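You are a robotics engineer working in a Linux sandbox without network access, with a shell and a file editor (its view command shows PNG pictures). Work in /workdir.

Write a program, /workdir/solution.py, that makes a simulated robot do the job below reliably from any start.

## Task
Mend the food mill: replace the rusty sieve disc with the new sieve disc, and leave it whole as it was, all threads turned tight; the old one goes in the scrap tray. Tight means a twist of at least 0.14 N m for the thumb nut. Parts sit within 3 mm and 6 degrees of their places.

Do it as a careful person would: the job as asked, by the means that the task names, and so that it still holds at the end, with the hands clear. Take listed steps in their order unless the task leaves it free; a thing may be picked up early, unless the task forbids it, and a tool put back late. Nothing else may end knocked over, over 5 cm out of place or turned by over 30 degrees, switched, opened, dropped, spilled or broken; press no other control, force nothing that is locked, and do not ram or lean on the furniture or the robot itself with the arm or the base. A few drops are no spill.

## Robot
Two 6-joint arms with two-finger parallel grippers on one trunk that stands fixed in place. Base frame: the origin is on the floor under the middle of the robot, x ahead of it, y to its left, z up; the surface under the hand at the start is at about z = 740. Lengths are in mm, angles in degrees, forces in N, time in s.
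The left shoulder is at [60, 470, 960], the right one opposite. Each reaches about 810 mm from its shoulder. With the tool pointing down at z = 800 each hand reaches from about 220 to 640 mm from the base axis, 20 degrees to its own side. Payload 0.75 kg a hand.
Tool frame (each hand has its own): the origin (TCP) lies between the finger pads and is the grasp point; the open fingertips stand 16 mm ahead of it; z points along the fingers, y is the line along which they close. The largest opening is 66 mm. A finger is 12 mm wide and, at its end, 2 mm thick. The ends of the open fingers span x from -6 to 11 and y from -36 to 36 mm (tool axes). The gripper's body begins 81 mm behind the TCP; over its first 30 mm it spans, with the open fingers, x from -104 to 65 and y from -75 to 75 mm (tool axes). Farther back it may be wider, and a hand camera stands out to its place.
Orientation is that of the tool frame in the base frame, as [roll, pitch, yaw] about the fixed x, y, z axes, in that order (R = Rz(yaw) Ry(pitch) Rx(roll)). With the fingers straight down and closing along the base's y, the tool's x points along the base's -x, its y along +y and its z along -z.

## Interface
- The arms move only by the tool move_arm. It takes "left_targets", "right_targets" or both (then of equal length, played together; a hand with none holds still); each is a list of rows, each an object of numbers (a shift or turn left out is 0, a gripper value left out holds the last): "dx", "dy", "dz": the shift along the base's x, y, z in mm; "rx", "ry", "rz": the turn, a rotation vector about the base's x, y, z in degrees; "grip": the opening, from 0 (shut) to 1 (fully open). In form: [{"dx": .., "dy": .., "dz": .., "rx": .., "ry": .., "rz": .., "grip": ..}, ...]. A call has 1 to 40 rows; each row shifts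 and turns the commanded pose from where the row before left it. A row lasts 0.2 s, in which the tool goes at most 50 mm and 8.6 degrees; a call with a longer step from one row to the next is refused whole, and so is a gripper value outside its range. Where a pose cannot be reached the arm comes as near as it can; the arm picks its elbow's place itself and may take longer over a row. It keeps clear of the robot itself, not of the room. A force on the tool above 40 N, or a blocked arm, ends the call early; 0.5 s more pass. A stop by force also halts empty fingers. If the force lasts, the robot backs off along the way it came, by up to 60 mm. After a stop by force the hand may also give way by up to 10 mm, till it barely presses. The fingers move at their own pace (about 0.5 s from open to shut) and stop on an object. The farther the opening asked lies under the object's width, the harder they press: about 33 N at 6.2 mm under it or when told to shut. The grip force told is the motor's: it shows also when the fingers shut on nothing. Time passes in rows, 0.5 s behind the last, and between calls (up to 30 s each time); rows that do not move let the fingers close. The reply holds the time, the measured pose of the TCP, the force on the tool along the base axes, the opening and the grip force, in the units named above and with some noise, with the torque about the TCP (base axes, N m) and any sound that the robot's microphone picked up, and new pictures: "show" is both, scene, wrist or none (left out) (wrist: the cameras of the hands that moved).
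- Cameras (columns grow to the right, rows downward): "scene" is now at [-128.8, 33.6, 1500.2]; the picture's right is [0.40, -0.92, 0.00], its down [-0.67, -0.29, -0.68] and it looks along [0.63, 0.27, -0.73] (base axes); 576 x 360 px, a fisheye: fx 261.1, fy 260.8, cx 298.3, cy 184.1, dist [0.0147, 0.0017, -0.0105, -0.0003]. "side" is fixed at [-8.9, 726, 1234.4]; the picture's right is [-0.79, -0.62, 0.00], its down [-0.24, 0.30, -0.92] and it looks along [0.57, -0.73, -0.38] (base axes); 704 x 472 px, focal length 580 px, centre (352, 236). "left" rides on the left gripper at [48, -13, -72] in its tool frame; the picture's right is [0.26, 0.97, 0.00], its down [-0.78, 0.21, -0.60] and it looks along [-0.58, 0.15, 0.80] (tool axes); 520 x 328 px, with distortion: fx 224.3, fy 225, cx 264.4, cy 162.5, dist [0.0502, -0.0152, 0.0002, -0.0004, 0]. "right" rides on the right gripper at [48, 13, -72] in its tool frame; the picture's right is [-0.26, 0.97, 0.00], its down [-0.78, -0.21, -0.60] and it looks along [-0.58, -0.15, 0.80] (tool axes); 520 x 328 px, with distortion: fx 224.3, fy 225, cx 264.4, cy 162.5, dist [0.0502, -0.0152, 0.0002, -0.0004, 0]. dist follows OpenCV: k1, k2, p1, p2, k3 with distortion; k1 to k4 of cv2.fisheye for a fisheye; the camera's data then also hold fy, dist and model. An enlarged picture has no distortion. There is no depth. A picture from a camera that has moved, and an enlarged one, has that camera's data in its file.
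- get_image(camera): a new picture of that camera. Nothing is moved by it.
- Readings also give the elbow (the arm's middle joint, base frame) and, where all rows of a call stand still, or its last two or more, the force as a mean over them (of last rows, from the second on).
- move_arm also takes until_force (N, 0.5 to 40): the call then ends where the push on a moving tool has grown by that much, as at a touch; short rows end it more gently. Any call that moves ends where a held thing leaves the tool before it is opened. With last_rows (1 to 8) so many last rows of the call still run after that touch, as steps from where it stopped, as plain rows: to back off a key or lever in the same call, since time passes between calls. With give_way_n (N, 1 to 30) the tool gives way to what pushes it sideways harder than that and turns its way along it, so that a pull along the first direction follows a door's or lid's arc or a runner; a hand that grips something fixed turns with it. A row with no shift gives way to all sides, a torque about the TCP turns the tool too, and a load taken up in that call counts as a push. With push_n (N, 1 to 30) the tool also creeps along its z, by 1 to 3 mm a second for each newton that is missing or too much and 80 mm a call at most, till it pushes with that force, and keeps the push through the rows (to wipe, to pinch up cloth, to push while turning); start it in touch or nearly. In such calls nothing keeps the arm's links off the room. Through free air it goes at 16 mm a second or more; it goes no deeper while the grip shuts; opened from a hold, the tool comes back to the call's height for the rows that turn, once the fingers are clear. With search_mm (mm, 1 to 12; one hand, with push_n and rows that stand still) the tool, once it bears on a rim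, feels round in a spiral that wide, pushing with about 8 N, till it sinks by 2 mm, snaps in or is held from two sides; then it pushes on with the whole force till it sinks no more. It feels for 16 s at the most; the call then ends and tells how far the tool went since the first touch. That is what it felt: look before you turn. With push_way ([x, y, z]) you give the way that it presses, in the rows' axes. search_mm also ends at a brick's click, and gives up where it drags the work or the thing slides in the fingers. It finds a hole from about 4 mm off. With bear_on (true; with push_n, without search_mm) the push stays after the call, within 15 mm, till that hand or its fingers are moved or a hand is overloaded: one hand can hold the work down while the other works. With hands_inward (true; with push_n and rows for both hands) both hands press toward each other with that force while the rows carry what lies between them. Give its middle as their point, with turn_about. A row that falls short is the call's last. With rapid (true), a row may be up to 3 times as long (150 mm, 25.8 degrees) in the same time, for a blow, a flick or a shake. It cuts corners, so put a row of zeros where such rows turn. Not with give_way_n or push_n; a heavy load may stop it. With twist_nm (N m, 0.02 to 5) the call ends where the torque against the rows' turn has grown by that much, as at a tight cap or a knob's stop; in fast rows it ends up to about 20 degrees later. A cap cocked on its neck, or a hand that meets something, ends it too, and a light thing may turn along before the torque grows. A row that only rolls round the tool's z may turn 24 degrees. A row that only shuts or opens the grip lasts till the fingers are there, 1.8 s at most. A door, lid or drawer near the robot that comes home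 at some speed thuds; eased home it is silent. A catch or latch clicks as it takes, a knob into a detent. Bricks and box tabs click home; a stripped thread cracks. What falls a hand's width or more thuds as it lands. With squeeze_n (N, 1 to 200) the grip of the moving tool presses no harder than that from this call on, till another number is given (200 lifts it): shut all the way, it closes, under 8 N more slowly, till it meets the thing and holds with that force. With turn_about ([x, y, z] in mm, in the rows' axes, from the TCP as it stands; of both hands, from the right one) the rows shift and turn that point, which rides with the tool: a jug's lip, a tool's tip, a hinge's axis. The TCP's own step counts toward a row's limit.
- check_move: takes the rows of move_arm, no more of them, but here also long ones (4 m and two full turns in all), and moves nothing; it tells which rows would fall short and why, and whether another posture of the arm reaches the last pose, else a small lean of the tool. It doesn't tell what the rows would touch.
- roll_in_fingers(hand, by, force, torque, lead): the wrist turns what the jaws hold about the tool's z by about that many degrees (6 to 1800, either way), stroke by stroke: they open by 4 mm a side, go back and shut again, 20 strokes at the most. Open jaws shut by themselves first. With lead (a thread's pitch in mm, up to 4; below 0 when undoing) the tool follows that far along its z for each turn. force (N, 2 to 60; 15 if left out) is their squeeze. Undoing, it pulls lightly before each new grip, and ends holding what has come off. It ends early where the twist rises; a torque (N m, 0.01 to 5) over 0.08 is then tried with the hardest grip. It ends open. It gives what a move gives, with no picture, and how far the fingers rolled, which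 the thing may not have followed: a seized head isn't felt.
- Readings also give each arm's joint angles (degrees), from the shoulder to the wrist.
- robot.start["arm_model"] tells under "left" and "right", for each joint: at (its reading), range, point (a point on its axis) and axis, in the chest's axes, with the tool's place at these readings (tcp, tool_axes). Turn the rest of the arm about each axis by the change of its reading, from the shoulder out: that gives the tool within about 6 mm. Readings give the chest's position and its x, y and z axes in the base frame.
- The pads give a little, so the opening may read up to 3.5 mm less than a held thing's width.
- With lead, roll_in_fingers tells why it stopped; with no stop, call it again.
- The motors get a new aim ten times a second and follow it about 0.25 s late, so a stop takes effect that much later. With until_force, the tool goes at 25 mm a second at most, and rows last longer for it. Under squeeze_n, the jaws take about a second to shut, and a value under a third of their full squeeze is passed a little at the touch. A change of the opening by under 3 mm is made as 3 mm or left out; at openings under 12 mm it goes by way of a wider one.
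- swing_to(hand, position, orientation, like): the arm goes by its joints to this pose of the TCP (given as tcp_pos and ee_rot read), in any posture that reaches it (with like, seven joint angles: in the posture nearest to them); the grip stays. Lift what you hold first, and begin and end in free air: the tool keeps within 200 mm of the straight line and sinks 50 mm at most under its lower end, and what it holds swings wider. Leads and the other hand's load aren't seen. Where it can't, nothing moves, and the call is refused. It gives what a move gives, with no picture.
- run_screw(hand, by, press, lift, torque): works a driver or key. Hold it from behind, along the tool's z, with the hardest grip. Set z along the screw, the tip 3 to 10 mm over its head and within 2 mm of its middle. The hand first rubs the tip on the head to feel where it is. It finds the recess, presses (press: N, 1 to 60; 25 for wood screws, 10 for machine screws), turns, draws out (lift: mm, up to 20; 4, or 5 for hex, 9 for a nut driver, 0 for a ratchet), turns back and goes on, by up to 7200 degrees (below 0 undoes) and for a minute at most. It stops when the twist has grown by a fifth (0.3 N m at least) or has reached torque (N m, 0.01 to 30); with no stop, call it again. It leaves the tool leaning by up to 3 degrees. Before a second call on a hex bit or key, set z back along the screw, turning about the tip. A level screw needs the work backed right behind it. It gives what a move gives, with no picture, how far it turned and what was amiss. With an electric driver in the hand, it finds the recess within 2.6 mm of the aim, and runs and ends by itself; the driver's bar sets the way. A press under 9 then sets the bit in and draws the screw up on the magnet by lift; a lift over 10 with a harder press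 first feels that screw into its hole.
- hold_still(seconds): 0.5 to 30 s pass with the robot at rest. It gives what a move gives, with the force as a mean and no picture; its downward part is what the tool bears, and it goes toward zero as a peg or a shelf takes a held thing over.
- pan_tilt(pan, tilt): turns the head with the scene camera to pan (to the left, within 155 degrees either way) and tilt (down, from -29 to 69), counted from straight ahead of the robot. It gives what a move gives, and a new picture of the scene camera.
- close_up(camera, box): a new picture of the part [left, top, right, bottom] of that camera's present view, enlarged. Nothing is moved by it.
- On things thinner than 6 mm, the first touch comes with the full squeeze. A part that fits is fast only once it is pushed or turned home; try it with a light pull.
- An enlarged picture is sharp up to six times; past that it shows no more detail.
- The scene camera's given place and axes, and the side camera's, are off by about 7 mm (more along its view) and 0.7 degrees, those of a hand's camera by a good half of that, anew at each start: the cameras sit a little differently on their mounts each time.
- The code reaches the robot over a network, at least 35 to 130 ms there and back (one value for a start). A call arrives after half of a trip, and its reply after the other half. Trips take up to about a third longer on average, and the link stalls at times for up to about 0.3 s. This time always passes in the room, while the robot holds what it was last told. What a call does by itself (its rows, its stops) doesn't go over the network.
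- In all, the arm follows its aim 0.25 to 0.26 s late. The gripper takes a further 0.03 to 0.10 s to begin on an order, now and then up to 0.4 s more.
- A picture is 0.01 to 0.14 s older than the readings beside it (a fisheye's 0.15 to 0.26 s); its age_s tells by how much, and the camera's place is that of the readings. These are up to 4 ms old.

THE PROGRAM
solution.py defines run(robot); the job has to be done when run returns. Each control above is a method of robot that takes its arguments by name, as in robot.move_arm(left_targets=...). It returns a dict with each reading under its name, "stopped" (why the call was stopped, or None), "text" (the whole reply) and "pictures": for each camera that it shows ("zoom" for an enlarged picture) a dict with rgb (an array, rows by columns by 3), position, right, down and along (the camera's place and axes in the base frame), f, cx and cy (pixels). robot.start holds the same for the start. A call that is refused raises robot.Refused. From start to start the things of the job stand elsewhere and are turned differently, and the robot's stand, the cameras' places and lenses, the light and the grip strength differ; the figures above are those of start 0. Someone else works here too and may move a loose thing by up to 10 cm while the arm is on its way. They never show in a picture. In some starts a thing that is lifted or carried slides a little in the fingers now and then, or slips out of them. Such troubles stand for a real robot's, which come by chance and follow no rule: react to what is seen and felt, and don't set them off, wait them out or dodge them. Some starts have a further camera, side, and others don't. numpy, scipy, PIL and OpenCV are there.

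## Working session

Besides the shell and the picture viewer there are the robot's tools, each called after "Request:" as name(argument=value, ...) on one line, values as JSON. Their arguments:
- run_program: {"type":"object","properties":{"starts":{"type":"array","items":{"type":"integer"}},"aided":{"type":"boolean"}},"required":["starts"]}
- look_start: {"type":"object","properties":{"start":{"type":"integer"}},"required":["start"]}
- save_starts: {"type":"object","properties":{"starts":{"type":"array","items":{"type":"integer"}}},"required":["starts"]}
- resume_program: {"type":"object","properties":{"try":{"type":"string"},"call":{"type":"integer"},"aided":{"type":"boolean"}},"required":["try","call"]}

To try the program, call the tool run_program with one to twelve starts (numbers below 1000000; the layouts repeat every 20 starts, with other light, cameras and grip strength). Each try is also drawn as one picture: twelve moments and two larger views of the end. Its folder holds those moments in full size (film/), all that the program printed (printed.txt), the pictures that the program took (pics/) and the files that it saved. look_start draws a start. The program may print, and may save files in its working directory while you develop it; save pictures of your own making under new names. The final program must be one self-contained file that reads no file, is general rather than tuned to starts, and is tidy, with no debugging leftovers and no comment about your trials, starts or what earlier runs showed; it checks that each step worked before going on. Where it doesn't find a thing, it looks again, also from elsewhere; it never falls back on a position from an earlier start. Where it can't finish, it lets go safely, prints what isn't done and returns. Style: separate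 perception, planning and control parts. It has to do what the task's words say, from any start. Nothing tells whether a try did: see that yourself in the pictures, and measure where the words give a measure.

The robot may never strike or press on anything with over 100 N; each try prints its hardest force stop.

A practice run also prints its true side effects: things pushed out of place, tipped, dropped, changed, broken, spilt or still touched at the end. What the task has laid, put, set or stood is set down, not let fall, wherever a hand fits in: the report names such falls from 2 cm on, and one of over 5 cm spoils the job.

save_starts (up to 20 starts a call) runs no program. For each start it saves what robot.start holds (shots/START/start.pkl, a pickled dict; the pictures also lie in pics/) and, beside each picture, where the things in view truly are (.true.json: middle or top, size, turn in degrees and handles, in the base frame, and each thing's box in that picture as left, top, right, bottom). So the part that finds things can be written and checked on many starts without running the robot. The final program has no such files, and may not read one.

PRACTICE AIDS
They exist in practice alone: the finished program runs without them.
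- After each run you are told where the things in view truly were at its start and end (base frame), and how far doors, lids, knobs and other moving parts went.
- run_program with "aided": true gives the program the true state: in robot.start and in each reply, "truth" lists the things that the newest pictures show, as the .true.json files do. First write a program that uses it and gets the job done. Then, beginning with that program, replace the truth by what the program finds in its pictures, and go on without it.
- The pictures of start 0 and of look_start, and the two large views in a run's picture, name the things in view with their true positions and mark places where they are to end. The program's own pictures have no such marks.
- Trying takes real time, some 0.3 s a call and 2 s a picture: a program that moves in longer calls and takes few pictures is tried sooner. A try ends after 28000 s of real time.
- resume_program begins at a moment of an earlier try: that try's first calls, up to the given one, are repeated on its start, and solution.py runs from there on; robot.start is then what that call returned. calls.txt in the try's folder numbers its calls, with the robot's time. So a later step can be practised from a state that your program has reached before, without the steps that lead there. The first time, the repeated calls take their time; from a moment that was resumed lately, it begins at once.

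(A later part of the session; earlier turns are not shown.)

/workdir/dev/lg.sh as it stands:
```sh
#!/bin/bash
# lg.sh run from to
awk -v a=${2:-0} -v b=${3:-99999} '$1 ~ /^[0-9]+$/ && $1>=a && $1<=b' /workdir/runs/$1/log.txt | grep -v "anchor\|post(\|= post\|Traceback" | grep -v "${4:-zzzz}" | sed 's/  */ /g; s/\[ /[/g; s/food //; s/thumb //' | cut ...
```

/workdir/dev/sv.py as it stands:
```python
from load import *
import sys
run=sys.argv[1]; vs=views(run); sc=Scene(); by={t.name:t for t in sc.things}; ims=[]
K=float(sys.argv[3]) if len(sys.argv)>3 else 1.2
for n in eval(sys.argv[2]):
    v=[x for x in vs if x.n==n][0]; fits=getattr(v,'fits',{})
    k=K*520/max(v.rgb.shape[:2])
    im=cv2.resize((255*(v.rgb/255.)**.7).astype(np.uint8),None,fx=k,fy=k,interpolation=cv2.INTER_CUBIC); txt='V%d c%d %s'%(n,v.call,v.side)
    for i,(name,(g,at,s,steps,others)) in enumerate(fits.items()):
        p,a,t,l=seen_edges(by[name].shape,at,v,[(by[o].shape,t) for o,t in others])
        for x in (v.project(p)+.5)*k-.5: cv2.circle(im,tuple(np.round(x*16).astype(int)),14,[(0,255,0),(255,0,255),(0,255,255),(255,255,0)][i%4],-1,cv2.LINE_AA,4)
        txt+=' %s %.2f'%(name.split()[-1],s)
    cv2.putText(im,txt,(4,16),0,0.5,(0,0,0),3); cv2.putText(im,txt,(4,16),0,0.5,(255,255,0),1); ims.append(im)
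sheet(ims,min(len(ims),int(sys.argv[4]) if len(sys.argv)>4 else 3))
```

```bash
cd /workdir && W=200 dev/lg.sh 021_start15 60 260 | head -150
```

```text
 60 refit(mill, [V28,V29], arr) -> True s0.51 d[0.06 0.11 0. 0. 0. -0.23] <358.0 -146.9 740.0 y-86.6 l0.0>
 60 = inspect [V28,V29] 
 60 CHECKPOINT surveyed 105s
 60 unscrew()
 60 approach(-110)
 64 refit(mill, [V30], arr) -> True s0.62 d[0.7 0.24 0. 0. 0. 0.17] <358.7 -146.7 740.0 y-86.4 l0.0>
 64 refit(nut, [V30], arr) -> True s0.59 d[-0.07 -0.07 -0.9 0. 0. 0. ] <358.7 -146.8 885.1 y-86.4 l0.0>
 64 measure() -> -0.90 T: bowl [364, -108, 821] y-88.0 t0; crank [345, -177, 883] y-127.0 t3; nut [362, -154, 894] y-88.0 t0
 65 grip(right, 41.90) -> 42.00 F[0. 0.9 -1. ]
 66 refit(nut, [V31], arr) -> True s0.62 d[0.04 0.04 0. 0. 0. 0. ] <358.7 -146.7 885.1 y-86.4 l0.0>
 67 settle(right, <358.7 -146.7 919.6 y70.0 l180.0>) -> 0.61 [0.61 0.08 0.12 0.08 -0.07 -0.17]
 69 settle(right, <358.7 -146.7 904.6 y70.0 l180.0>) -> 0.32 [0.19 0.03 -0.2 0.04 0.04 0.1 ]
 69 = approach True 
 70 refit(mill, [V32], arr) -> True s0.62 d[-0.19 0.22 0. 0. 0. 0.02] <358.5 -146.5 740.0 y-86.4 l0.0>
 70 refit(nut, [V32], arr) -> True s0.34 d[-0.01 -0.02 1.5 0. 0. 0. ] <358.5 -146.5 886.6 y-86.4 l0.0>
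 70 measure() -> 0.61 T: bowl [364, -108, 821] y-88.0 t0; crank [345, -177, 883] y-127.0 t3; nut [362, -154, 894] y-88.0 t0
 70 grasp(-110, 12)
 71 refit(nut, [V33], arr) -> True s0.62 d[0.19 0.4 -0.39 0. 0. 0. ] <358.7 -146.1 886.2 y-86.4 l0.0>
 72 settle(right, <358.7 -146.1 905.7 y70.0 l180.0>) -> 0.57 [0.18 -0.17 -0.47 -0.11 -0.06 -0.38]
 73 grip(right, 0, 12) -> 29.00 F[0.5 0.7 0.7]
 75 press(right, 7.00) -> None F[-1.2 -0.8 8.3]
 79 grip(right, 41.90) -> 41.60 F[-0.4 0. -1.1]
 82 refit(mill, [V34], arr) -> True s0.62 d[0.2 -0.46 0. 0. 0. -0.08] <358.7 -146.9 740.0 y-86.5 l0.0>
 82 refit(nut, [V34], arr) -> True s0.42 d[0.01 0.01 0.91 0. 0. 0. ] <358.7 -146.9 887.5 y-86.5 l0.0>
 82 measure() -> 1.51 T: bowl [364, -108, 821] y-88.0 t0; crank [345, -177, 883] y-127.0 t3; nut [362, -155, 895] y-147.0 t0
 82 grasp(-110, 12)
 83 refit(nut, [V35], arr) -> True s0.62 d[-0.28 0.72 -0.49 0. 0. 0. ] <358.5 -146.2 887.0 y-86.5 l0.0>
 87 settle(right, <358.5 -146.2 906.5 y70.0 l180.0>) -> 0.97 [-0.29 0.23 -0.11 -0.38 0.54 -0.14]
 88 grip(right, 0, 12) -> 29.20 F[-0.8 0.8 -0.6]
 89 press(right, 7.00) -> None F[0.1 0.1 8.6]
 93 grip(right, 41.90) -> 41.60 F[1.2 1.4 -0.2]
 96 refit(mill, [V36], arr) -> True s0.62 d[0.02 0.16 0. 0. 0. 0.01] <358.8 -146.8 740.0 y-86.5 l0.0>
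 96 refit(nut, [V36], arr) -> True s0.46 d[0.01 0.01 0.83 0. 0. 0. ] <358.8 -146.8 888.3 y-86.5 l0.0>
 96 measure() -> 2.35 T: bowl [364, -108, 821] y-88.0 t0; crank [345, -177, 883] y-127.0 t3; nut [362, -154, 896] y156.0 t0
 96 grasp(-110, 12)
 97 refit(nut, [V37], arr) -> True s0.63 d[-0.26 0.45 -0.66 0. 0. 0. ] <358.5 -146.3 887.7 y-86.5 l0.0>
 103 settle(right, <358.5 -146.3 907.2 y70.0 l180.0>) -> 1.36 [-0.27 -0.29 -1.64 -0.72 0.5 -0.15]
 104 grip(right, 0, 12) -> 29.40 F[-1.4 1.1 -0.2]
 105 press(right, 7.00) -> None F[-0.9 0.1 8.5]
 109 grip(right, 41.90) -> 41.60 F[1.6 1.9 -0.2]
 112 refit(mill, [V38], arr) -> True s0.60 d[-0.06 0.2 0. 0. 0. 0.12] <358.7 -146.6 740.0 y-86.4 l0.0>
 112 refit(nut, [V38], arr) -> True s0.45 d[0.04 0.04 0.75 0. 0. 0. ] <358.7 -146.5 889.1 y-86.4 l0.0>
 112 measure() -> 3.10 T: bowl [364, -108, 821] y-88.0 t0; crank [345, -177, 883] y-126.0 t4; nut [362, -154, 896] y96.0 t0
 112 grasp(-110, 12)
 113 refit(nut, [V39], arr) -> True s0.65 d[-0.32 0.24 -0.42 0. 0. 0. ] <358.4 -146.3 888.7 y-86.4 l0.0>
 119 settle(right, <358.4 -146.3 908.2 y70.0 l180.0>) -> 1.86 [-0.3 -0.33 -0.34 -1. 0.78 -0.29]
 120 grip(right, 0, 12) -> 29.40 F[-0.7 1. -0.3]
 122 press(right, 7.00) -> None F[-1.2 -0.3 9.3]
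 126 grip(right, 41.90) -> 41.60 F[0.3 1.7 0.1]
 129 refit(mill, [V40], arr) -> True s0.61 d[0.18 0.08 0. 0. 0. 0.06] <358.9 -146.5 740.0 y-86.3 l0.0>
 129 refit(nut, [V40], arr) -> True s0.45 d[0.05 0.05 0.84 0. 0. 0. ] <358.9 -146.4 889.9 y-86.3 l0.0>
 129 measure() -> 3.94 T: bowl [364, -108, 821] y-88.0 t0; crank [346, -177, 883] y-126.0 t4; nut [362, -154, 897] y35.0 t0
 129 grasp(-110, 12)
 130 refit(nut, [V41], arr) -> True s0.61 d[-0.11 0.35 -0.28 0. 0. 0. ] <358.8 -146.1 889.7 y-86.3 l0.0>
 136 settle(right, <358.8 -146.1 909.2 y70.0 l180.0>) -> 1.40 [-0.1 0.37 -0.73 -0.7 0.62 -0.31]
 137 grip(right, 0, 12) -> 29.20 F[-2.3 -2. 0.3]
 139 press(right, 7.00) -> None F[-1.7 -1. 9.4]
 143 grip(right, 41.90) -> 41.60 F[-0.5 -0.1 -0.4]
 146 refit(mill, [V42], arr) -> True s0.61 d[0.13 0.02 0. 0. 0. 0.03] <359.0 -146.5 740.0 y-86.3 l0.0>
 146 refit(nut, [V42], arr) -> True s0.50 d[0.06 0.06 0.8 0. 0. 0. ] <359.1 -146.4 890.7 y-86.3 l0.0>
 146 measure() -> 4.74 T: bowl [364, -108, 821] y-87.0 t0; crank [346, -178, 883] y-125.0 t4; nut [363, -154, 898] y-25.0 t0
 146 grasp(-110, 12)
 147 refit(nut, [V43], arr) -> True s0.63 d[-0.03 0.4 -0.38 0. 0. 0. ] <359.0 -146.0 890.4 y-86.3 l0.0>
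 153 settle(right, <359.0 -146.0 909.9 y70.0 l180.0>) -> 2.34 [-1.13 -0.3 -1.53 -0.72 0.62 -0.14]
 154 grip(right, 0, 12) -> 29.00 F[-1.2 0.3 -0.7]
 156 press(right, 7.00) -> None F[-2.7 -0.6 9.4]
 160 grip(right, 41.90) -> 41.60 F[0.3 1.2 0.9]
 163 refit(mill, [V44], arr) -> True s0.61 d[0.28 -0.04 0. 0. 0. 0.15] <359.3 -146.5 740.0 y-86.1 l0.0>
 163 refit(nut, [V44], arr) -> True s0.51 d[0.04 0.04 0.87 0. 0. 0. ] <359.3 -146.5 891.6 y-86.1 l0.0>
 163 measure() -> 5.60 T: bowl [365, -108, 821] y-87.0 t0; crank [347, -178, 883] y-125.0 t4; nut [363, -154, 899] y-84.0 t0
 163 grasp(-110, 12)
 164 refit(nut, [V45], arr) -> True s0.62 d[-0.26 0.65 -0.39 0. 0. 0. ] <359.1 -145.8 891.2 y-86.1 l0.0>
 170 settle(right, <359.1 -145.8 910.7 y70.0 l180.0>) -> 2.16 [-0.87 0.64 -0.82 -0.72 0.29 -0.11]
 171 grip(right, 0, 12) -> 29.20 F[-1.3 -1.3 0.5]
 173 press(right, 7.00) -> None F[-1.5 -0.7 10.1]
 177 grip(right, 41.90) -> 41.60 F[-1.1 -1.6 -0.9]
 180 refit(mill, [V46], arr) -> True s0.61 d[0.17 -0.17 0. 0. 0. 0.12] <359.5 -146.7 740.0 y-86.0 l0.0>
 180 refit(nut, [V46], arr) -> True s0.48 d[0.05 0.05 0.86 0. 0. 0. ] <359.5 -146.6 892.5 y-86.0 l0.0>
 180 measure() -> 6.46 T: bowl [365, -108, 821] y-87.0 t0; crank [347, -178, 883] y-124.0 t4; nut [363, -154, 900] y-145.0 t0
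 180 grasp(-110, 12)
 181 refit(nut, [V47], arr) -> True s0.64 d[0.07 0.4 -0.45 0. 0. 0. ] <359.6 -146.2 892.0 y-86.0 l0.0>
 187 settle(right, <359.6 -146.2 911.5 y70.0 l180.0>) -> 3.13 [-0.71 1.4 -1.08 -0.47 0.22 -0.02]
 188 grip(right, 0, 12) -> 29.20 F[0.7 1.4 1.6]
 190 press(right, 7.00) -> None F[-0.9 0.6 8.9]
 194 grip(right, 41.90) -> 41.60 F[-1.7 -0.8 -1.4]
 197 refit(mill, [V48], arr) -> True s0.61 d[0.26 -0.1 0. 0. 0. 0.1 ] <359.7 -146.8 740.0 y-85.9 l0.0>
 197 refit(nut, [V48], arr) -> True s0.49 d[0.05 0.06 0.01 0. 0. 0. ] <359.8 -146.7 892.5 y-85.9 l0.0>
 197 measure() -> 6.47 T: bowl [365, -108, 821] y-87.0 t0; crank [347, -178, 883] y-123.0 t4; nut [364, -155, 900] y157.0 t0
 197 = unscrew True 
 198 CHECKPOINT unscrewed 293s
 198 remove(nut)
 198 take(nut, function)
 198 pick(right, nut, <3.0 -1.7 21.4 y-30.0 l154.0>)
 199 locate(right, nut, 8)
 200 refit(mill, [V49], arr) -> True s0.69 d[-0.73 -0.49 0. 0. 0. -0.11] <359.0 -147.3 740.0 y-86.0 l0.0>
 200 refit(nut, [V49], arr) -> True s0.66 d[-0.03 -0.22 -0.69 -0.29 -0.08 0.45] <359.0 -147.4 891.8 y-85.6 l0.3>
 200 = locate True 
 201 grip(right, 43.90) -> 44.50 F[1.9 2. 1.2]
 202 settle(right, <357.5 -150.5 937.2 y-115.6 l154.0>) -> 0.59 [0.11 0.87 1.25 -0.08 0.3 -0.02]
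 202 locate(right, nut, 3)
 203 refit(mill, [V50], arr) -> True s0.65 d[0.12 -0.18 0. 0. 0. -0.09] <359.1 -147.4 740.0 y-86.1 l0.0>
 203 refit(nut, [V50], arr) -> True s0.66 d[0.26 0.12 -0.3 -0.67 -0.37 0.35] <359.4 -147.5 891.5 y-85.3 l1.1>
 203 = locate True 
 205 settle(right, <357.8 -150.4 920.9 y-115.3 l154.0>) -> 0.72 [-0.71 0.12 -0.3 -0.21 0.23 -0.15]
 212 settle(right, <357.8 -150.4 912.9 y-115.3 l154.0>) -> 2.46 [-1.46 0.23 0.19 0.12 0.21 -0.08]
 213 grip(right, 0) -> 29.00 F[-0.2 0.6 1.1]
 214 lift(right) -> None F[0.5 1.3 -0.2]
 214 = pick True 
 214 = take right T: bowl [365, -108, 821] y-87.0 t0; nut [366, -156, 925] y154.0 t0
 214 lay_aside(right, [359.11 -347.44 740. ])
 214 put_down(right, <418.0 -320.0 740.0 y-67.3 l0.0>)
 215 feel_grip(right)
 216 refit(nut, [V51], arr) -> True s0.72 d[-0.31 -1.45 1.33 -1.95 0.43 0.09] <417.7 -322.9 785.2 y-67.3 l2.1>
 216 = feel_grip True 
 217 settle(right, <417.7 -322.7 772.0 y-97.3 l152.0>) -> 0.38 [0.76 -0.13 0.09 0.08 -0.07 -0.17]
 221 lower(right, <417.7 -322.7 760.0 y-97.3 l152.0>) -> 1.43 F[-0.2 1. -1. ]
 222 grip(right, 43.90) -> 44.30 F[-0.6 -0.5 -0.3]
 223 withdraw(right, nut) -> None F[1.9 0.2 -1. ]
 223 = lay_aside None T: bowl [365, -108, 821] y-87.0 t0
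 223 = remove None T: bowl [365, -108, 821] y-87.0 t0; nut [423, -327, 748] y163.0 t0
 223 CHECKPOINT removed nut 315s
 223 remove(crank)
 223 take(crank, method)
 223 pick(right, crank, <3.0 1.7 24.9 y30.0 l154.0>)
 224 locate(right, crank, 8)
 225 refit(mill, [V52], arr) -> True s0.70 d[-0.18 0.3 0. 0. 0. 0.18] <358.9 -147.1 740.0 y-85.9 l0.0>
 225 refit(crank, [V52], arr) -> True s0.70 d[0.22 0.11 -0.62 1.89 -0.39 3.8 ] <359.1 -146.6 864.8 y-122.2 l4.3>
 225 = locate True 
 226 grip(right, 37.60) -> 37.40 F[-0.3 -0.2 -0.6]
 228 settle(right, <358.6 -151.1 913.7 y-92.2 l154.0>) -> 0.85 [-1.2 0.41 1.04 -0.07 -0.01 -0.23]
 228 locate(right, crank, 3)
 229 refit(mill, [V53], arr) -> True s0.69 d[0.2 -0.28 0. 0. 0. -0.03] <359.1 -147.4 740.0 y-86.0 l0.0>
 229 refit(crank, [V53], arr) -> True s0.64 d[-0.09 0.36 -0.57 -0.55 0.95 -0.42] <359.2 -146.5 864.2 y-122.7 l3.5>
 229 = locate True 
 236 settle(right, <358.9 -150.9 897.1 y-92.7 l154.0>) -> 2.11 [-1.74 1.19 -0.1 -0.13 0.16 0.13]
 243 settle(right, <358.9 -150.9 889.1 y-92.7 l154.0>) -> 3.89 [-1.26 1.96 0.44 0.2 -0.04 -0.18]
 244 grip(right, 0) -> 21.20 F[1.4 1.1 0.4]
 247 lift(right) -> None F[1.6 0.8 -0.2]
 247 = pick True 
 247 = take right T: bowl [365, -108, 821] y-87.0 t0; crank [353, -181, 936] y-115.0 t1
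 247 lay_aside(right, [359.13 -347.42 740. ])
 247 put_down(right, <478.0 -440.0 740.0 y124.1 l0.0>)
 248 feel_grip(right)
 249 refit(crank, [V54], arr) -> True s0.63 d[1.85 -0.81 -0.18 -0.12 -0.86 8.13] <480.3 -440.7 784.3 y132.1 l0.6>
 249 = feel_grip True 
 251 settle(right, <473.8 -437.1 777.2 y146.1 l154.8>) -> 0.24 [-0.43 -0.04 -0.37 0. -0.24 -0.01]
 255 lower(right, <473.8 -437.1 765.2 y146.1 l154.8>) -> -0.83 F[-1.6 -0.9 -1.5]
 256 grip(right, 37.60) -> 37.20 F[0.2 0.8 -1.4]
 257 withdraw(right, crank) -> None F[1.5 0.6 -0.8]
 257 = lay_aside None T: bowl [365, -108, 821] y-87.0 t0
```

```bash
cd /workdir && for r in 022 023 024 025 026; do echo == $r; cat runs/${r}_start7/log.txt | cut -c1-200 | head -40; done; cat dev/load.py
```

```text
== 022
   2  [ 38.64   5.66  94.47   0.03  79.83 138.59] [-175.  175.]
   2  0 [ 0.01 -0.07 -0.1   0.05 -0.04  0.21] [ 0.01  1.04  0.2   0.05 -0.04  0.21]
   4  fast [ 0.04  0.07  0.04 -0.12 -0.04  0.19] [ 0.04  1.16  0.32 -0.12 -0.04  0.19]
   6  fast [ 0.03  0.15 -0.05 -0.06 -0.02  0.29] [ 0.03  1.24  0.24 -0.06 -0.02  0.29]
   8  fast [-0.08  0.23 -0.05 -0.05 -0.04 -0.18] [-0.08  1.32  0.24 -0.05 -0.05 -0.18]
  10  fast [-0.02 -0.04 -0.02 -0.02  0.04 -0.  ] [-0.02  1.04  0.27 -0.02  0.04 -0.  ]
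  12  fast [-0.02 -0.19 -0.09 -0.11  0.07  0.11] [-0.02  0.9   0.2  -0.11  0.07  0.11]
  14  fast [-0.04 -0.15 -0.08 -0.01  0.07  0.13] [-0.04  0.94  0.2  -0.01  0.07  0.13]
  16  1 [ 0.    0.01 -0.05 -0.    0.12 -0.19] [ 0.    1.1   0.23 -0.    0.12 -0.19]
  20  slow [ 0.04 -0.03  0.08 -0.14  0.05  0.09] [ 0.04  1.06  0.36 -0.15  0.04  0.09]
  24  slow [ 0.05 -0.14 -0.07 -0.23 -0.02  0.2 ] [ 0.05  0.94  0.22 -0.24 -0.02  0.2 ]
  28  slow [ 0.04 -0.08 -0.07 -0.04  0.07  0.09] [ 0.04  1.    0.22 -0.04  0.06  0.09]
  32  slow [-0.04 -0.07  0.08  0.07 -0.02 -0.41] [-0.04  1.02  0.36  0.06 -0.02 -0.41]
  34  2 [ 0.14 -0.07  0.05  0.05 -0.02  0.18] [ 0.14  1.01  0.34  0.05 -0.02  0.18]
  35  grip(right, 30, 12) -> 30.10 F[-0.3  0.9  0.2]
  36  grip(right, 42) -> 42.00 F[0.1 0.5 0.3]
  36  grip [ 0.1  -0.08 -0.01 -0.25  0.09  0.19] [ 0.1   1.01  0.28 -0.25  0.09  0.19]
  37  grip(right, 30, 12) -> 30.10 F[-0.7 -0.1 -0.8]
  38  grip(right, 42) -> 42.30 F[-0.3 -0.7  0. ]
  38  grip [ 0.09 -0.07  0.02 -0.07 -0.02  0.2 ] [ 0.09  1.02  0.3  -0.07 -0.03  0.2 ]
  39  grip(right, 30, 12) -> 30.10 F[ 0.  -0.4 -0.2]
  40  grip(right, 42) -> 42.30 F[-1.2 -0.5  0.1]
  40  grip [ 0.09 -0.04 -0.06 -0.07  0.06  0.21] [ 0.09  1.04  0.22 -0.07  0.06  0.21]
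  41  grip(right, 30, 12) -> 29.70 F[-0.8  0.  -0.3]
  42  grip(right, 42) -> 42.00 F[ 0.  -0.2 -0.8]
  42  grip [ 0.1  -0.06 -0.07 -0.08  0.07  0.18] [ 0.1   1.02  0.21 -0.08  0.07  0.18]
  43  grip(right, 30, 12) -> 30.40 F[-0.6  0.  -1.2]
  44  grip(right, 42) -> 41.60 F[-0.5  0.  -0.1]
  44  grip [ 0.14 -0.11 -0.11 -0.06  0.1   0.19] [ 0.14  0.98  0.18 -0.06  0.09  0.19]
  45  grip(right, 30, 12) -> 32.50 F[-0.2 -0.1  0.2]
  46  grip(right, 42) -> 41.60 F[-0.6 -0.8 -0.3]
  46  grip [ 0.15 -0.09 -0.15 -0.06  0.12  0.19] [ 0.15  1.    0.14 -0.06  0.12  0.19]
  47  grip(right, 30, 12) -> 32.50 F[-0.1  0.4  0.3]
  49  grip(right, 42) -> 41.60 F[ 0.9  0.3 -0.5]
  50  both [-0.05 -0.15 -0.01 -0.04 -0.15  0.09] [-0.05  0.9   0.28 -0.04 -0.15  0.09]
  51  grip(right, 30, 12) -> 29.70 F[ 0.7 -0.1  0.4]
  53  grip(right, 42) -> 41.60 F[-0.9 -0.7 -1.4]
  54  both [-0.01  0.01  0.02 -0.06  0.   -0.19] [-0.01  1.06  0.31 -0.06  0.   -0.19]
  55  grip(right, 30, 12) -> 29.70 F[ 0.2  0.1 -1.1]
  57  grip(right, 42) -> 41.60 F[-1.6 -0.4 -1.6]
== 023
  63  approach(-100)
  64        send 40 j6 150 res [-0.01  0.08  0.1   0.02 -0.04 -0.11] F [-0.1  0.  -0.2] T [ 0.09 -0.06  0.02] 66.1 ["right joints allow a turn about the tool's z of: [20.0, -320.0]"]
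  64      post(right)
  65      = post left 
  66      refit(food mill, [V1], arr) -> True s0.65 d[ 0.26 -0.06  0.    0.    0.    0.19] <357.5 -127.6 740.0 y-101.3 l0.0>
  66      anchor(V1) -> None s0.65 d[-0.    0.01 -0.05]
  66      refit(thumb nut, [V1], arr) -> True s0.57 d[-0.    0.   -0.41  0.    0.    0.  ] <357.5 -127.6 885.6 y-101.3 l0.0>
  66    measure() -> -0.41  T: bowl [381, -92, 821] y-103.0 t0; crank [345, -154, 883] y-142.0 t3; nut [367, -136, 894] y-103.0 t0
  67          send 1 j6 150 res [ 0.   -0.01  0.11  0.13  0.01 -0.19] F [2.1 1.1 1. ] T [-0.04  0.03  0.  ] 42.0 ["right joints allow a turn about the tool's z of: [20.0, -320.0]"]
  67    grip(right, 41.90) -> 42.00 F[2.1 1.1 1. ]
  68    refit(thumb nut, [V3], arr) -> True s0.66 d[-0.61  0.66 -0.01  0.    0.    0.  ] <356.9 -127.0 885.6 y-101.3 l0.0>
  69        send 7 j6 150 res [-0.1  -0.19  0.2   0.01 -0.22 -0.1 ] F [ 0.6 -0.3 -0.4] T [ 0.05 -0.02  0.03] 42.0 ["right joints allow a turn about the tool's z of: [20.0, -320.0]"]
  69    settle(right, <356.9 -127.0 920.1 y80.0 l180.0>) -> 0.76 [-0.55  0.52 -0.46 -0.18  0.14  0.  ]
  70        send 7 j6 150 res [-0.06 -0.01  0.03  0.02  0.    0.01] F [ 0.1  0.7 -1.5] T [ 0.12 -0.04 -0.02] 42.0 ["right joints allow a turn about the tool's z of: [20.0, -320.0]"]
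  70    settle(right, <356.9 -127.0 905.1 y80.0 l180.0>) -> 0.71 [-0.29  0.31  0.54  0.04 -0.05  0.08]
  70  = approach True 
  70  grasp(-100, 30)
  71    refit(thumb nut, [V4], arr) -> True s0.68 d[-0.31  0.26 -0.02  0.    0.    0.  ] <356.6 -126.7 885.6 y-101.3 l0.0>
  72          send 5 j6 150 res [-0.09 -0.06 -0.24  0.02  0.34 -0.03] F [ 1.2 -0.3  1.1] T [-0.06  0.06  0.01] 42.0 ["right joints allow a turn about the tool's z of: [20.0, -320.0]"]
  73          send 5 j6 150 res [-0.02 -0.08 -0.02 -0.05 -0.1   0.05] F [ 0.3 -1.  -1.8] T [ 0.11 -0.04  0.01] 42.0 ["right joints allow a turn about the tool's z of: [20.0, -320.0]"]
  74          send 5 j6 150 res [-0.01 -0.07  0.23 -0.06 -0.16  0.14] F [-0.7 -1.1 -0.9] T [ 0.14 -0.06  0.  ] 42.0 ["right joints allow a turn about the tool's z of: [20.0, -320.0]"]
  75          send 5 j6 150 res [-0.01 -0.03 -0.14 -0.05  0.38  0.06] F [ 0.1 -0.4 -0.4] T [-0.02  0.11  0.02] 42.0 ["right joints allow a turn about the tool's z of: [20.0, -320.0]"]
  75    settle(right, <356.6 -126.7 905.1 y80.0 l180.0>) -> 0.90 [ 0.07  0.44 -0.58  0.21 -0.11  0.05]
  76          send 1 j6 150 res [-0.04 -0.06 -0.11  0.02  0.3   0.04] F [-0.5 -0.1 -0.8] T [-0.15  0.03  0.04] 28.7 ["right joints allow a turn about the tool's z of: [20.0, -320.0]"]
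  76    grip(right, 0, 30) -> 28.70 F[-0.5 -0.1 -0.8]
  77        send 3 j6 150 res [-0.02 -0.47 -0.34  0.02  0.56 -0.01] F [ 0.5 -0.9  9.4] T [-0.2   0.27 -0.01] 28.7 ["right joints allow a turn about the tool's z of: [20.0, -320.0]"]
  77  press(right, 7) -> None F[ 0.5 -0.9  9.4]
  78      send 16 j6 111 res [ 0.16 -0.59 -0.11  0.21  0.15  0.29] F [-2.2 -0.1  6.9] T [-0.03  0.25 -0.04] 28.0 ["right joints allow a turn about the tool's z of: [60.0, -280.0]"]
  80      send 41 j6 -149 res [-0.2  -0.89  0.15  0.08 -0.63  0.16] F [ 0.   0.8 -0.2] T [-0.07 -0.06 -0.01] 28.0 ["right joints allow a turn about the tool's z of: [320.0, -20.0]"]
  81      send 1 j6 -149 res [ 0.03 -0.03 -0.02 -0.08  0.06  0.02] F [ 1.3  2.3 -1.3] T [-0.13  0.07 -0.07] 28.0 ["right joints allow a turn about the tool's z of: [320.0, -20.0]"]
  82        send 1 j6 -149 res [ 0.   -0.05 -0.01 -0.1   0.05  0.02] F [-0.1 -0.4 -0.9] T [ 0.14 -0.01  0.  ] 42.0 ["right joints allow a turn about the tool's z of: [320.0, -20.0]"]
  82  grip(right, 41.90) -> 42.00 F[-0.1 -0.4 -0.9]
  84      send 47 j6 151 res [-0.03 -0.53  0.58 -0.33 -0.5   0.25] F [ 0.   0.  -0.6] T [ 0.    0.04 -0.02] 42.0 ["right joints allow a turn about the tool's z of: [20.0, -320.0]"]
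  84    post(right)
  84    = post left 
  85    refit(food mill, [V5], arr) -> True s0.64 d[1.2  2.17 0.   0.   0.   2.87] <358.7 -125.5 740.0 y-98.4 l0.0>
  85    anchor(V5) -> None s0.65 d[ 0.01  0.05 -0.07]
  85    refit(thumb nut, [V5], arr) -> True s0.35 d[0.03 0.05 1.26 0.   0.   0.  ] <358.8 -125.4 886.8 y-98.4 l0.0>
  85  measure() -> 0.84  T: bowl [379, -89, 821] y-99.0 t0; crank [347, -153, 883] y-139.0 t3; nut [368, -134, 895] y-175.0 t0
  85  grasp(-100, 30)
== 024
   2  [38.64  5.67 94.46  0.04 79.86 98.59] [-175.  175.]
   4  0 [-0.13 -0.39  0.44 -0.05 -0.44 -0.2 ] [ 0.11 -1.2   0.38  0.21 -0.34  0.08]
  11  tilt 0.1 step 8 [ 0.04 -0.13 -0.18 -0.16  0.18  0.13] [ 0.21 -0.19  1.75 -0.05 -0.19 -0.06]
  18  tilt 0.3 step 8 [ 0.05 -0.07 -0.2  -0.07  0.33 -0.01] [-0.34 -0.11  1.48 -0.09  0.01  0.07]
  25  tilt 1 step 8 [-0.05 -0.16  0.16 -0.02  0.03 -0.07] [-0.49 -0.9   0.22 -0.04  0.01  0.03]
  32  tilt 2 step 8 [ 0.13 -0.4   0.23 -0.03  0.26 -0.08] [-2.2  -0.78  1.48 -0.08  0.05  0.22]
  39  tilt 0.3 step 3 [-0.16  0.08 -0.11  0.16 -0.04 -0.39] [0.88 0.   0.05 0.17 0.04 0.2 ]
  39  END 38s
== 025
  68  0 [-0.08 -0.01  0.11 -0.06 -0.17  0.05] [ 0.63 -0.47 -0.46  0.02 -0.08 -0.1 ]
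  68  [[0.258, 0.118, -8.18, -0.762, 0.877, 0.026], [0.0, -0.001, -0.0, -0.517, 0.117, 7.123], [0.0, -0.001, -0.0, -0.517, 0.117, 7.123], [0.0, -0.001, -0.0, -0.517, 0.117, 7.123], [0.0, -0.0, -0.0, -
  70  [[-0.188, -1.081, 1.459, 0.206, -0.228, -0.064], [0.0, 0.0, 0.001, 0.632, -0.009, -7.115], [0.0, 0.0, 0.001, 0.632, -0.009, -7.115], [0.0, 0.0, 0.001, 0.632, -0.009, -7.115], [0.0, 0.0, 0.001, 0
  76  swept [-0.18 -0.1   0.23  0.08 -0.16 -0.38] [ 0.5  -1.19 -0.38  0.05  0.05  0.19]
  84  swept [-0.35  0.08  0.02  0.06 -0.08 -0.65] [ 1.98 -1.63 -0.74 -0.02  0.08  0.3 ]
  92  swept [-0.33 -0.28  0.43  0.04 -0.28 -0.29] [ 1.15 -2.4   0.03  0.11 -0.05 -0.02]
 100  swept [-0.33 -0.46  0.55 -0.07 -0.49 -0.55] [ 1.57 -2.51  0.84  0.22 -0.29  0.26]
 108  swept [-0.54 -0.23  0.39  0.01 -0.52 -0.84] [ 3.14 -2.84 -0.12  0.22 -0.21  0.33]
 116  swept [-0.53 -0.22  0.42  0.05 -0.52 -0.56] [ 2.93 -2.84 -0.34  0.24 -0.16  0.05]
 116  END 55s
== 026
   2  [38.64  5.67 94.46  0.04 79.86 98.59] [-175.  175.]
   6  0 [-0.7  -0.84 -0.37 -0.03 -0.04  0.05]
  14  shift 0.1 step 0 off 0 [ 0.04 -0.01  0.68  0.02 -0.02  0.12]
  22  shift 0.3 step 0 off 0 [ 0.46 -0.1   0.58 -0.05 -0.02  0.13]
  30  shift 0.1 step 7 off 0 [-0.76 -0.44  0.19  0.02 -0.04  0.11]
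  38  shift 0.3 step 7 off 0 [-0.07  0.54 -0.16 -0.02  0.03  0.07]
  46  shift 0.45 step 7 off 0 [ 0.92  0.1   0.02  0.03 -0.04  0.11]
  54  shift 0.8 step 7 off 0 [ 0.18  0.02  0.4  -0.03 -0.04  0.16]
  62  shift 0.3 step 2 off 0 [-0.94 -0.16  0.05 -0.06 -0.06  0.17]
  70  shift 0.3 step 0.5 off 0 [-1.27  0.47  0.32 -0.05  0.05 -0.02]
  78  shift 0.3 step 7 off 1 [-0.64 -0.51 -0.55 -0.08 -0.01  0.09]
  78  END 51s
import pickle,glob,time
for f in sorted(glob.glob('/workdir/src/*.py')): exec(open(f).read())
from PIL import Image
np.set_printoptions(precision=2,suppress=True,linewidth=200)
def mkview(d):
    if 'png' in d: d=dict(d,rgb=cv2.imdecode(d['png'],1))
    v=View.__new__(View); v.__dict__.update(d); v.hands=hand_at(d['hand'],d['opening'])[:2] if d.get('hand') is not None else [((FINGERS[-1],FINGERS[1],PALM)[i%3 if i<2 else (i-2)%3],t) for i,t in enumerate(d.get('hand_poses',[]))]; v.tensor=None; return v
def start(s): return pickle.load(open(f'/workdir/shots/{s%20}/start.pkl','rb'))
def sheet(ims,cols,name='/tmp/m.png'):
    h=max(i.shape[0] for i in ims); w=max(i.shape[1] for i in ims)
    ims=[cv2.copyMakeBorder(i,0,h-i.shape[0],0,w-i.shape[1],0) for i in ims]
    while len(ims)%cols: ims.append(ims[0]*0)
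    Image.fromarray(np.vstack([np.hstack(ims[i:i+cols]) for i in range(0,len(ims),cols)])).save(name)
def views(run): return [mkview(d) for d in pickle.load(open(f'/workdir/runs/{run}/views.pkl','rb'))]
def onplane(v,px,z):
    r=v.pose[:3,:3]@np.r_[(np.array(px)-v.centre)/v.focal,1]; return v.eye+r*(z-v.eye[2])/r[2]
def rectify(v,frame,us,vs_,k=3,grid=10,gain=1.0):
    """frame: pose; picture of its x-y plane"""
    U,V=np.meshgrid(np.arange(us[0],us[1],1/k),np.arange(vs_[0],vs_[1],1/k))
    im=sample(v.rgb,v.project(carry(frame,np.stack([U,V,0*U],-1))))
    im=(255*(im/255.)**gain).astype(np.uint8); ov=im.copy()
    for u in range(int(np.ceil(us[0]/grid))*grid,us[1],grid):
        x=int(round((u-us[0])*k)); cv2.line(ov,(x,0),(x,9999),(0,255,255) if u%(5*grid) else (255,255,0),1)
        if u%(2*grid)==0: cv2.putText(im,str(u),(x-8,10),0,0.35,(255,255,0),1); cv2.putText(ov,str(u),(x-8,10),0,0.35,(255,255,0),1)
    for u in range(int(np.ceil(vs_[0]/grid))*grid,vs_[1],grid):
        y=int(round((u-vs_[0])*k)); cv2.line(ov,(0,y),(9999,y),(0,255,255) if u%(5*grid) else (255,255,0),1)
        if u%(2*grid)==0: cv2.putText(im,str(u),(0,y+3),0,0.35,(255,255,0),1); cv2.putText(ov,str(u),(0,y+3),0,0.35,(255,255,0),1)
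    return cv2.addWeighted(im,.75,ov,.25,0)
XZ=pose((0,0,0),np.array([[1,0,0],[0,0,1],[0,-1,0.]]).T); YZ=pose((0,0,0),np.array([[0,1,0],[0,0,1],[1,0,0.]]).T)

def overlay(v,items,k=1,gain=.7,text=None):
    im=cv2.resize((255*(v.rgb/255.)**gain).astype(np.uint8),None,fx=k,fy=k,interpolation=cv2.INTER_CUBIC)
    for i,(sh,at) in enumerate(items):
        p,a,t,l=seen_edges(sh,at,v,[o for j,o in enumerate(items) if j!=i])
        for x in (v.project(p)+.5)*k-.5: cv2.circle(im,tuple(np.round(x*16).astype(int)),14,[(0,255,0),(255,0,255),(0,255,255),(255,255,0)][i%4],-1,cv2.LINE_AA,4)
    if text: cv2.putText(im,text,(4,16),0,0.5,(255,255,0),2)
    return im
```

```bash
cd /workdir && W=170 dev/lg.sh 021_start15 257 999 'locate\|feel_grip' | head -90; tail -22 runs/021_start15/log.txt | cut -c1-150
```

```text
 257 withdraw(right, crank) -> None F[1.5 0.6 -0.8]
 257 = lay_aside None T: bowl [365, -108, 821] y-87.0 t0
 257 = remove None T: bowl [365, -108, 821] y-87.0 t0; crank [463, -426, 759] y123.0 t0
 257 CHECKPOINT removed crank 344s
 257 remove(bridge)
 257 take(bridge, method)
 257 pick(right, bridge, <3.5 -0.0 25.9 y-0.0 l154.0>)
 259 refit(mill, [V55], arr) -> True s0.69 d[-0.26 -0.18 0. 0. 0. 0.05] <358.9 -147.6 740.0 y-85.9 l0.0>
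 259 refit(bridge, [V55], arr) -> True s0.78 d[0.04 -0.91 -0.64 0.18 0.55 0.13] <358.9 -148.5 831.4 y-85.8 l0.6>
 260 grip(right, 45.90) -> 46.20 F[1.2 0.7 0.2]
 266 settle(right, <359.3 -152.0 881.3 y-85.8 l154.0>) -> 0.91 [-0.85 1.07 -0.4 -0.35 0.65 -0.12]
 267 refit(mill, [V56], arr) -> True s0.66 d[0.41 -0.19 0. 0. 0. -0.04] <359.3 -147.8 740.0 y-85.9 l0.0>
 267 refit(bridge, [V56], arr) -> True s0.74 d[0.14 -0.1 0.25 -0.01 -0.49 0.18] <359.5 -148.8 831.6 y-85.6 l0.2>
 274 settle(right, <359.7 -152.3 865.5 y-85.6 l154.0>) -> 2.48 [-2.4 0.63 -0.69 -0.42 0.36 0.04]
 281 settle(right, <359.7 -152.3 857.5 y-85.6 l154.0>) -> 3.07 [-0.14 1.84 0.4 -0.1 -0.11 -0.08]
 282 grip(right, 0) -> 31.30 F[-1. -1.7 -0.6]
 286 lift(right) -> None F[2.3 2. 0. ]
 286 = pick True 
 286 = take right T: bowl [365, -108, 821] y-87.0 t0; bridge [366, -157, 925] y-87.0 t0
 286 lay_aside(right, [359.28 -347.8 740. ])
 286 put_down(right, <398.0 -540.0 740.0 y-161.7 l0.0>)
 288 refit(bridge, [V57], arr) -> True s0.68 d[2.84 0.8 -0.65 -0.15 -0.2 -0.14] <400.8 -538.2 783.9 y-161.8 l0.4>
 289 settle(right, <391.9 -542.0 778.6 y-161.7 l154.1>) -> 0.76 [0.2 -1.51 0.07 0.04 -0.18 -0.29]
 293 lower(right, <391.9 -542.0 766.6 y-161.7 l154.1>) -> -1.08 F[-0.2 0.1 2.1]
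 294 grip(right, 45.90) -> 46.20 F[0. 0.1 -0.3]
 295 withdraw(right, bridge) -> None F[1.2 -0.7 -0.3]
 295 = lay_aside None T: bowl [365, -108, 821] y-87.0 t0
 295 = remove None T: bowl [365, -108, 821] y-87.0 t0; bridge [399, -549, 751] y-163.0 t0
 295 CHECKPOINT removed bridge 376s
 295 remove(paddle)
 295 take(paddle, method)
 295 pick(right, paddle, <3.4 -0.6 87.4 y-10.0 l154.0>)
 297 refit(mill, [V58], arr) -> True s0.67 d[-0.13 0.16 0. 0. 0. 0.03] <359.2 -147.6 740.0 y-85.9 l0.0>
 297 refit(paddle, [V58], arr) -> True s0.78 d[0.33 -0.25 0.06 0.35 0.43 3. ] <359.5 -147.8 777.1 y-83.0 l0.3>
 298 grip(right, 32.20) -> 32.10 F[1.8 0.5 -0.4]
 300 settle(right, <359.4 -151.7 888.5 y-93.0 l154.0>) -> 0.94 [-1.23 0.69 -0.77 -0.31 0.11 -0.11]
 301 refit(mill, [V59], arr) -> True s0.67 d[0.09 0.16 0. 0. 0. 0.13] <359.2 -147.5 740.0 y-85.8 l0.0>
 301 refit(paddle, [V59], arr) -> True s0.68 d[0.13 -0.15 -0.08 -0.03 -0.04 0.16] <359.8 -147.8 777.0 y-82.7 l0.3>
 308 settle(right, <359.6 -151.6 872.4 y-92.7 l154.0>) -> 2.18 [-2.17 -0.15 -1.26 -0.62 0.57 -0.24]
 315 settle(right, <359.6 -151.6 864.4 y-92.7 l154.0>) -> 2.89 [-1.51 0.85 -0.4 -0.2 0.39 -0.12]
 316 grip(right, 0) -> 16.00 F[-0.8 -0.5 0.2]
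 322 lift(right) -> None F[-0.6 0.2 -0.3]
 322 = pick True 
 322 = take right T: bowl [365, -108, 821] y-87.0 t0; paddle [369, -167, 960] y-75.0 t0
 322 lay_aside(right, [359.24 -347.49 740. ])
 322 put_down(right, <598.0 -460.0 740.0 y-168.9 l0.0>)
 324 refit(paddle, [V60], arr) -> True s0.57 d[0.83 0.4 0.18 0.32 0.4 9.02] <600.2 -461.0 783.5 y-159.8 l0.5>
 325 settle(right, <593.2 -459.3 839.2 y172.2 l153.6>) -> 0.98 [-0.94 -1.71 -0.42 0.08 -0.11 -0.33]
 329 lower(right, <593.2 -459.3 827.2 y172.2 l153.6>) -> 1.45 F[-2.5 0.2 -1.2]
 330 grip(right, 32.20) -> 31.90 F[-2. -1.4 -0.3]
 331 withdraw(right, paddle) -> None F[2.7 0.9 -0.3]
 331 = lay_aside None T: bowl [365, -108, 821] y-87.0 t0
 331 = remove None T: bowl [365, -108, 821] y-87.0 t0; paddle [592, -474, 784] y-169.0 t0
 331 CHECKPOINT removed paddle 409s
 331 scrap()
 331 inspect(scrap tray)
 333 refit(scrap tray, [V61], arr) -> True s0.64 d[-15.28 6.3 0. 0. 0. 0.41] <464.0 204.5 740.0 y1.0 l0.0>
 335 refit(scrap tray, [V61,V62], arr) -> True s0.48 d[0.22 -0.71 0. 0. 0. -0.02] <464.3 203.8 740.0 y1.0 l0.0>
 335 = inspect [V61,V62] 
 335 take(rusty disc, function)
 335 pick(right, rusty disc, <0.6 3.4 29.9 y80.0 l154.0>)
 338 refit(mill, [V63], arr) -> True s0.64 d[0.99 -0.17 0. 0. 0. -0.11] <360.2 -147.7 740.0 y-85.9 l0.0>
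 338 refit(rusty disc, [V63], arr) -> True s0.53 d[-0.15 0.05 1.02 -0.71 -1.38 0. ] <360.1 -147.6 774.0 y-85.9 l1.6>
 339 grip(right, 34.20) -> 34.90 F[2.5 0.1 -0.2]
 341 settle(right, <363.1 -147.7 827.9 y-5.9 l154.0>) -> 0.67 [-0.04 1. -1.01 0.15 -0.69 -0.13]
 342 refit(mill, [V64], arr) -> True s0.67 d[-1.33 0.54 0. 0. 0. -0.57] <358.9 -147.1 740.0 y-86.5 l0.0>
 342 refit(rusty disc, [V64], arr) -> True s0.74 d[1.81 -0.66 -2.29 0.43 0.99 0.48] <360.6 -147.7 771.7 y-86.0 l0.5>
 343 settle(right, <363.9 -148.0 809.7 y-6.0 l154.0>) -> 1.00 [-0.1 0.99 -0.7 0.06 -0.27 -0.07]
 347 settle(right, <363.9 -148.0 801.7 y-6.0 l154.0>) -> 0.83 [-0.18 0.47 -0.96 -0.2 -0.09 0.08]
 348 grip(right, 0) -> 19.70 F[-0.3 0.2 -0.3]
 354 lift(right) -> None F[1.1 0.5 -0.3]
 354 = pick True 
 354 = take right T: bowl [365, -108, 821] y-87.0 t0; disc [301, -399, 753] y-35.0 t0; rusty [365, -156, 929] y-85.0 t1
 354 lay_aside(right, [300. 0. 740.], function)
 354 put_down(right, <298.0 140.0 740.0 y168.7 l0.0>)
 357 refit(rusty disc, [V65], arr) -> True s0.58 d[-0.19 -0.49 -0.73 -0.5 0.07 -0.07] <301.4 137.6 782.5 y168.4 l0.7>
 359 settle(right, <296.9 137.0 782.6 y-111.3 l153.5>) -> 0.94 [-1.87 -0.19 0.28 0.04 0.28 -0.04]
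 363 lower(right, <296.9 137.0 770.6 y-111.3 l153.5>) -> -1.29 F[-0.5 -1.1 -1.5]
 364 grip(right, 34.20) -> 34.40 F[0.4 4.1 -1.3]
 365 withdraw(right, rusty disc) -> None F[0.2 0.2 -0.5]
 365 = lay_aside None T: bowl [365, -108, 821] y-87.0 t0
 366 take(rusty disc, function)
 366 pick(left, rusty disc, <0.0 3.5 29.9 y90.0 l154.0>)
 368 refit(rusty disc, [V66], arr) -> False s0.07 d[0.13 -0.3 0.23 0. 0. -0. ] <300.1 143.3 740.0 y168.5 l0.0>
 368 = pick False 
 368 find(rusty disc)
 373 sightings(rusty disc, [V68,V69,V70], [<0.0 0.0 0.0 y0.0 l0.0>,<0.0 0.0 27.9 y93.8 l151.6>,<0.0 0.0 26.3 y180.0 l180.0>]) -> [[<342.6 76.1 740.0 y0.1 l0.0>,0.58],[<33
 373 inspect(rusty disc)
 375 refit(rusty disc, [V71], arr) -> True s0.62 d[-13.96 4.85 0. 0. 0. -0.11] <328.7 80.9 740.0 y-0.1 l0.0>
 377 refit(rusty disc, [V71,V72], arr) -> True s0.52 d[0.22 -0.81 0. 0. 0. -0. ] <328.9 80.1 740.0 y-0.1 l0.0>
    try: r=f(self,*a,**k)
           ~^^^^^^^^^^^^^
  File "solution.py", line 1789, in scrap
    self.handler.put_down(bearer, at)
    ~~~~~~~~~~~~~~~~~~~~~^^^^^^^^^^^^
  File "solution.py", line 1823, in g
    try: r=f(self,*a,**k)
           ~^^^^^^^^^^^^^
  File "solution.py", line 1576, in put_down
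    self.team.travel(arm, arm.chain.posture(raised(at @ arm.grasp, HOVER)))
    ~~~~~~~~~~~~~~~~^^^^^^^^^^^^^^^^^^^^^^^^^^^^^^^^^^^^^^^^^^^^^^^^^^^^^^^
  File "solution.py", line 1353, in travel
    self.go(arm, q)
    ~~~~~~~^^^^^^^^
  File "solution.py", line 1358, in go
    if not arm.follow(route(arm.chain, space, arm.bodies, arm.q, q)):
                      ~~~~~^^^^^^^^^^^^^^^^^^^^^^^^^^^^^^^^^^^^^^^^
  File "solution.py", line 1056, in route
    raise Trouble("there is no clear way for the arm")
<run_path>.Trouble: there is no clear way for the arm

 391  END 474s
```

```bash
cd /workdir && W=190 dev/lg.sh 021_start15 377 999 | head -30; ls runs/021_start15; sed -n 360,392p runs/021_start15/calls.txt | cut -c1-150; cd dev; python sv.py 021_start15 "[65,66,71,73]" 0.9 2
```

```text
 377 refit(rusty disc, [V71,V72], arr) -> True s0.52 d[0.22 -0.81 0. 0. 0. -0. ] <328.9 80.1 740.0 y-0.1 l0.0>
 377 = inspect [V71,V72] 
 377 = find [V71,V72] 
 377 pick(left, rusty disc, <1.2 3.3 29.9 y70.0 l154.0>)
 378 locate(left, rusty disc, 8)
 379 refit(rusty disc, [V73], arr) -> True s0.68 d[0.07 0.82 -0.77 0. 0. -0.42] <328.9 81.0 739.2 y-0.5 l0.0>
 379 = locate True 
 380 grip(left, 34.20) -> 34.00 F[2.5 -2.3 -0.3]
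 382 settle(left, <330.2 84.2 793.2 y69.5 l154.0>) -> 0.77 [-0.71 -0.91 -0.76 0.1 0.16 -0.04]
 382 locate(left, rusty disc, 3)
 383 refit(rusty disc, [V74], arr) -> True s0.67 d[-0.02 -0.11 -0.21 0. 0. -0.44] <328.9 80.9 739.0 y-0.9 l0.0>
 383 = locate True 
 386 settle(left, <330.2 84.1 776.9 y69.1 l154.0>) -> 0.78 [0.4 -0.67 0.03 0.07 -0.09 0.14]
 388 settle(left, <330.2 84.1 768.9 y69.1 l154.0>) -> 0.55 [-0.3 0.14 -0.53 0.11 -0.13 0.26]
 389 grip(left, 0) -> 18.90 F[0.5 -1.5 -0.3]
 391 lift(left) -> None F[-0.7 -1.2 -1.6]
 391 = pick True 
 391 = take left T: bowl [365, -108, 821] y-87.0 t0; disc [301, -399, 753] y-35.0 t0; rusty [337, 74, 796] y178.0 t0
 391 put_down(left, <464.3 203.8 744.0 y131.0 l0.0>)
 391 !! put_down Trouble [there is no clear way for the arm]
 391 !! scrap Trouble [there is no clear way for the arm]
 391 END 474s
calls.txt
film
film.png
log.txt
pics
printed.txt
solution.py
states.pkl
views.pkl
360 765.9 s move_arm
361 767.4 s move_arm
362 769.0 s move_arm
363 769.8 s move_arm
364 770.7 s move_arm
365 773.7 s move_arm
366 779.7 s move_arm
367 785.2 s move_arm
368 785.3 s close_up
369 790.7 s move_arm
370 791.8 s pan_tilt
371 791.9 s close_up
372 791.9 s close_up
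373 792.0 s close_up
374 798.0 s move_arm
375 798.1 s close_up
376 802.5 s move_arm
377 802.6 s close_up
378 810.0 s move_arm
379 810.1 s close_up
380 811.1 s move_arm
381 813.3 s move_arm
382 814.8 s move_arm
383 814.9 s close_up
384 817.1 s move_arm
385 818.7 s move_arm
386 820.4 s move_arm
387 822.3 s move_arm
388 823.9 s move_arm
389 824.9 s move_arm
390 827.2 s move_arm
391 829.8 s move_arm
```

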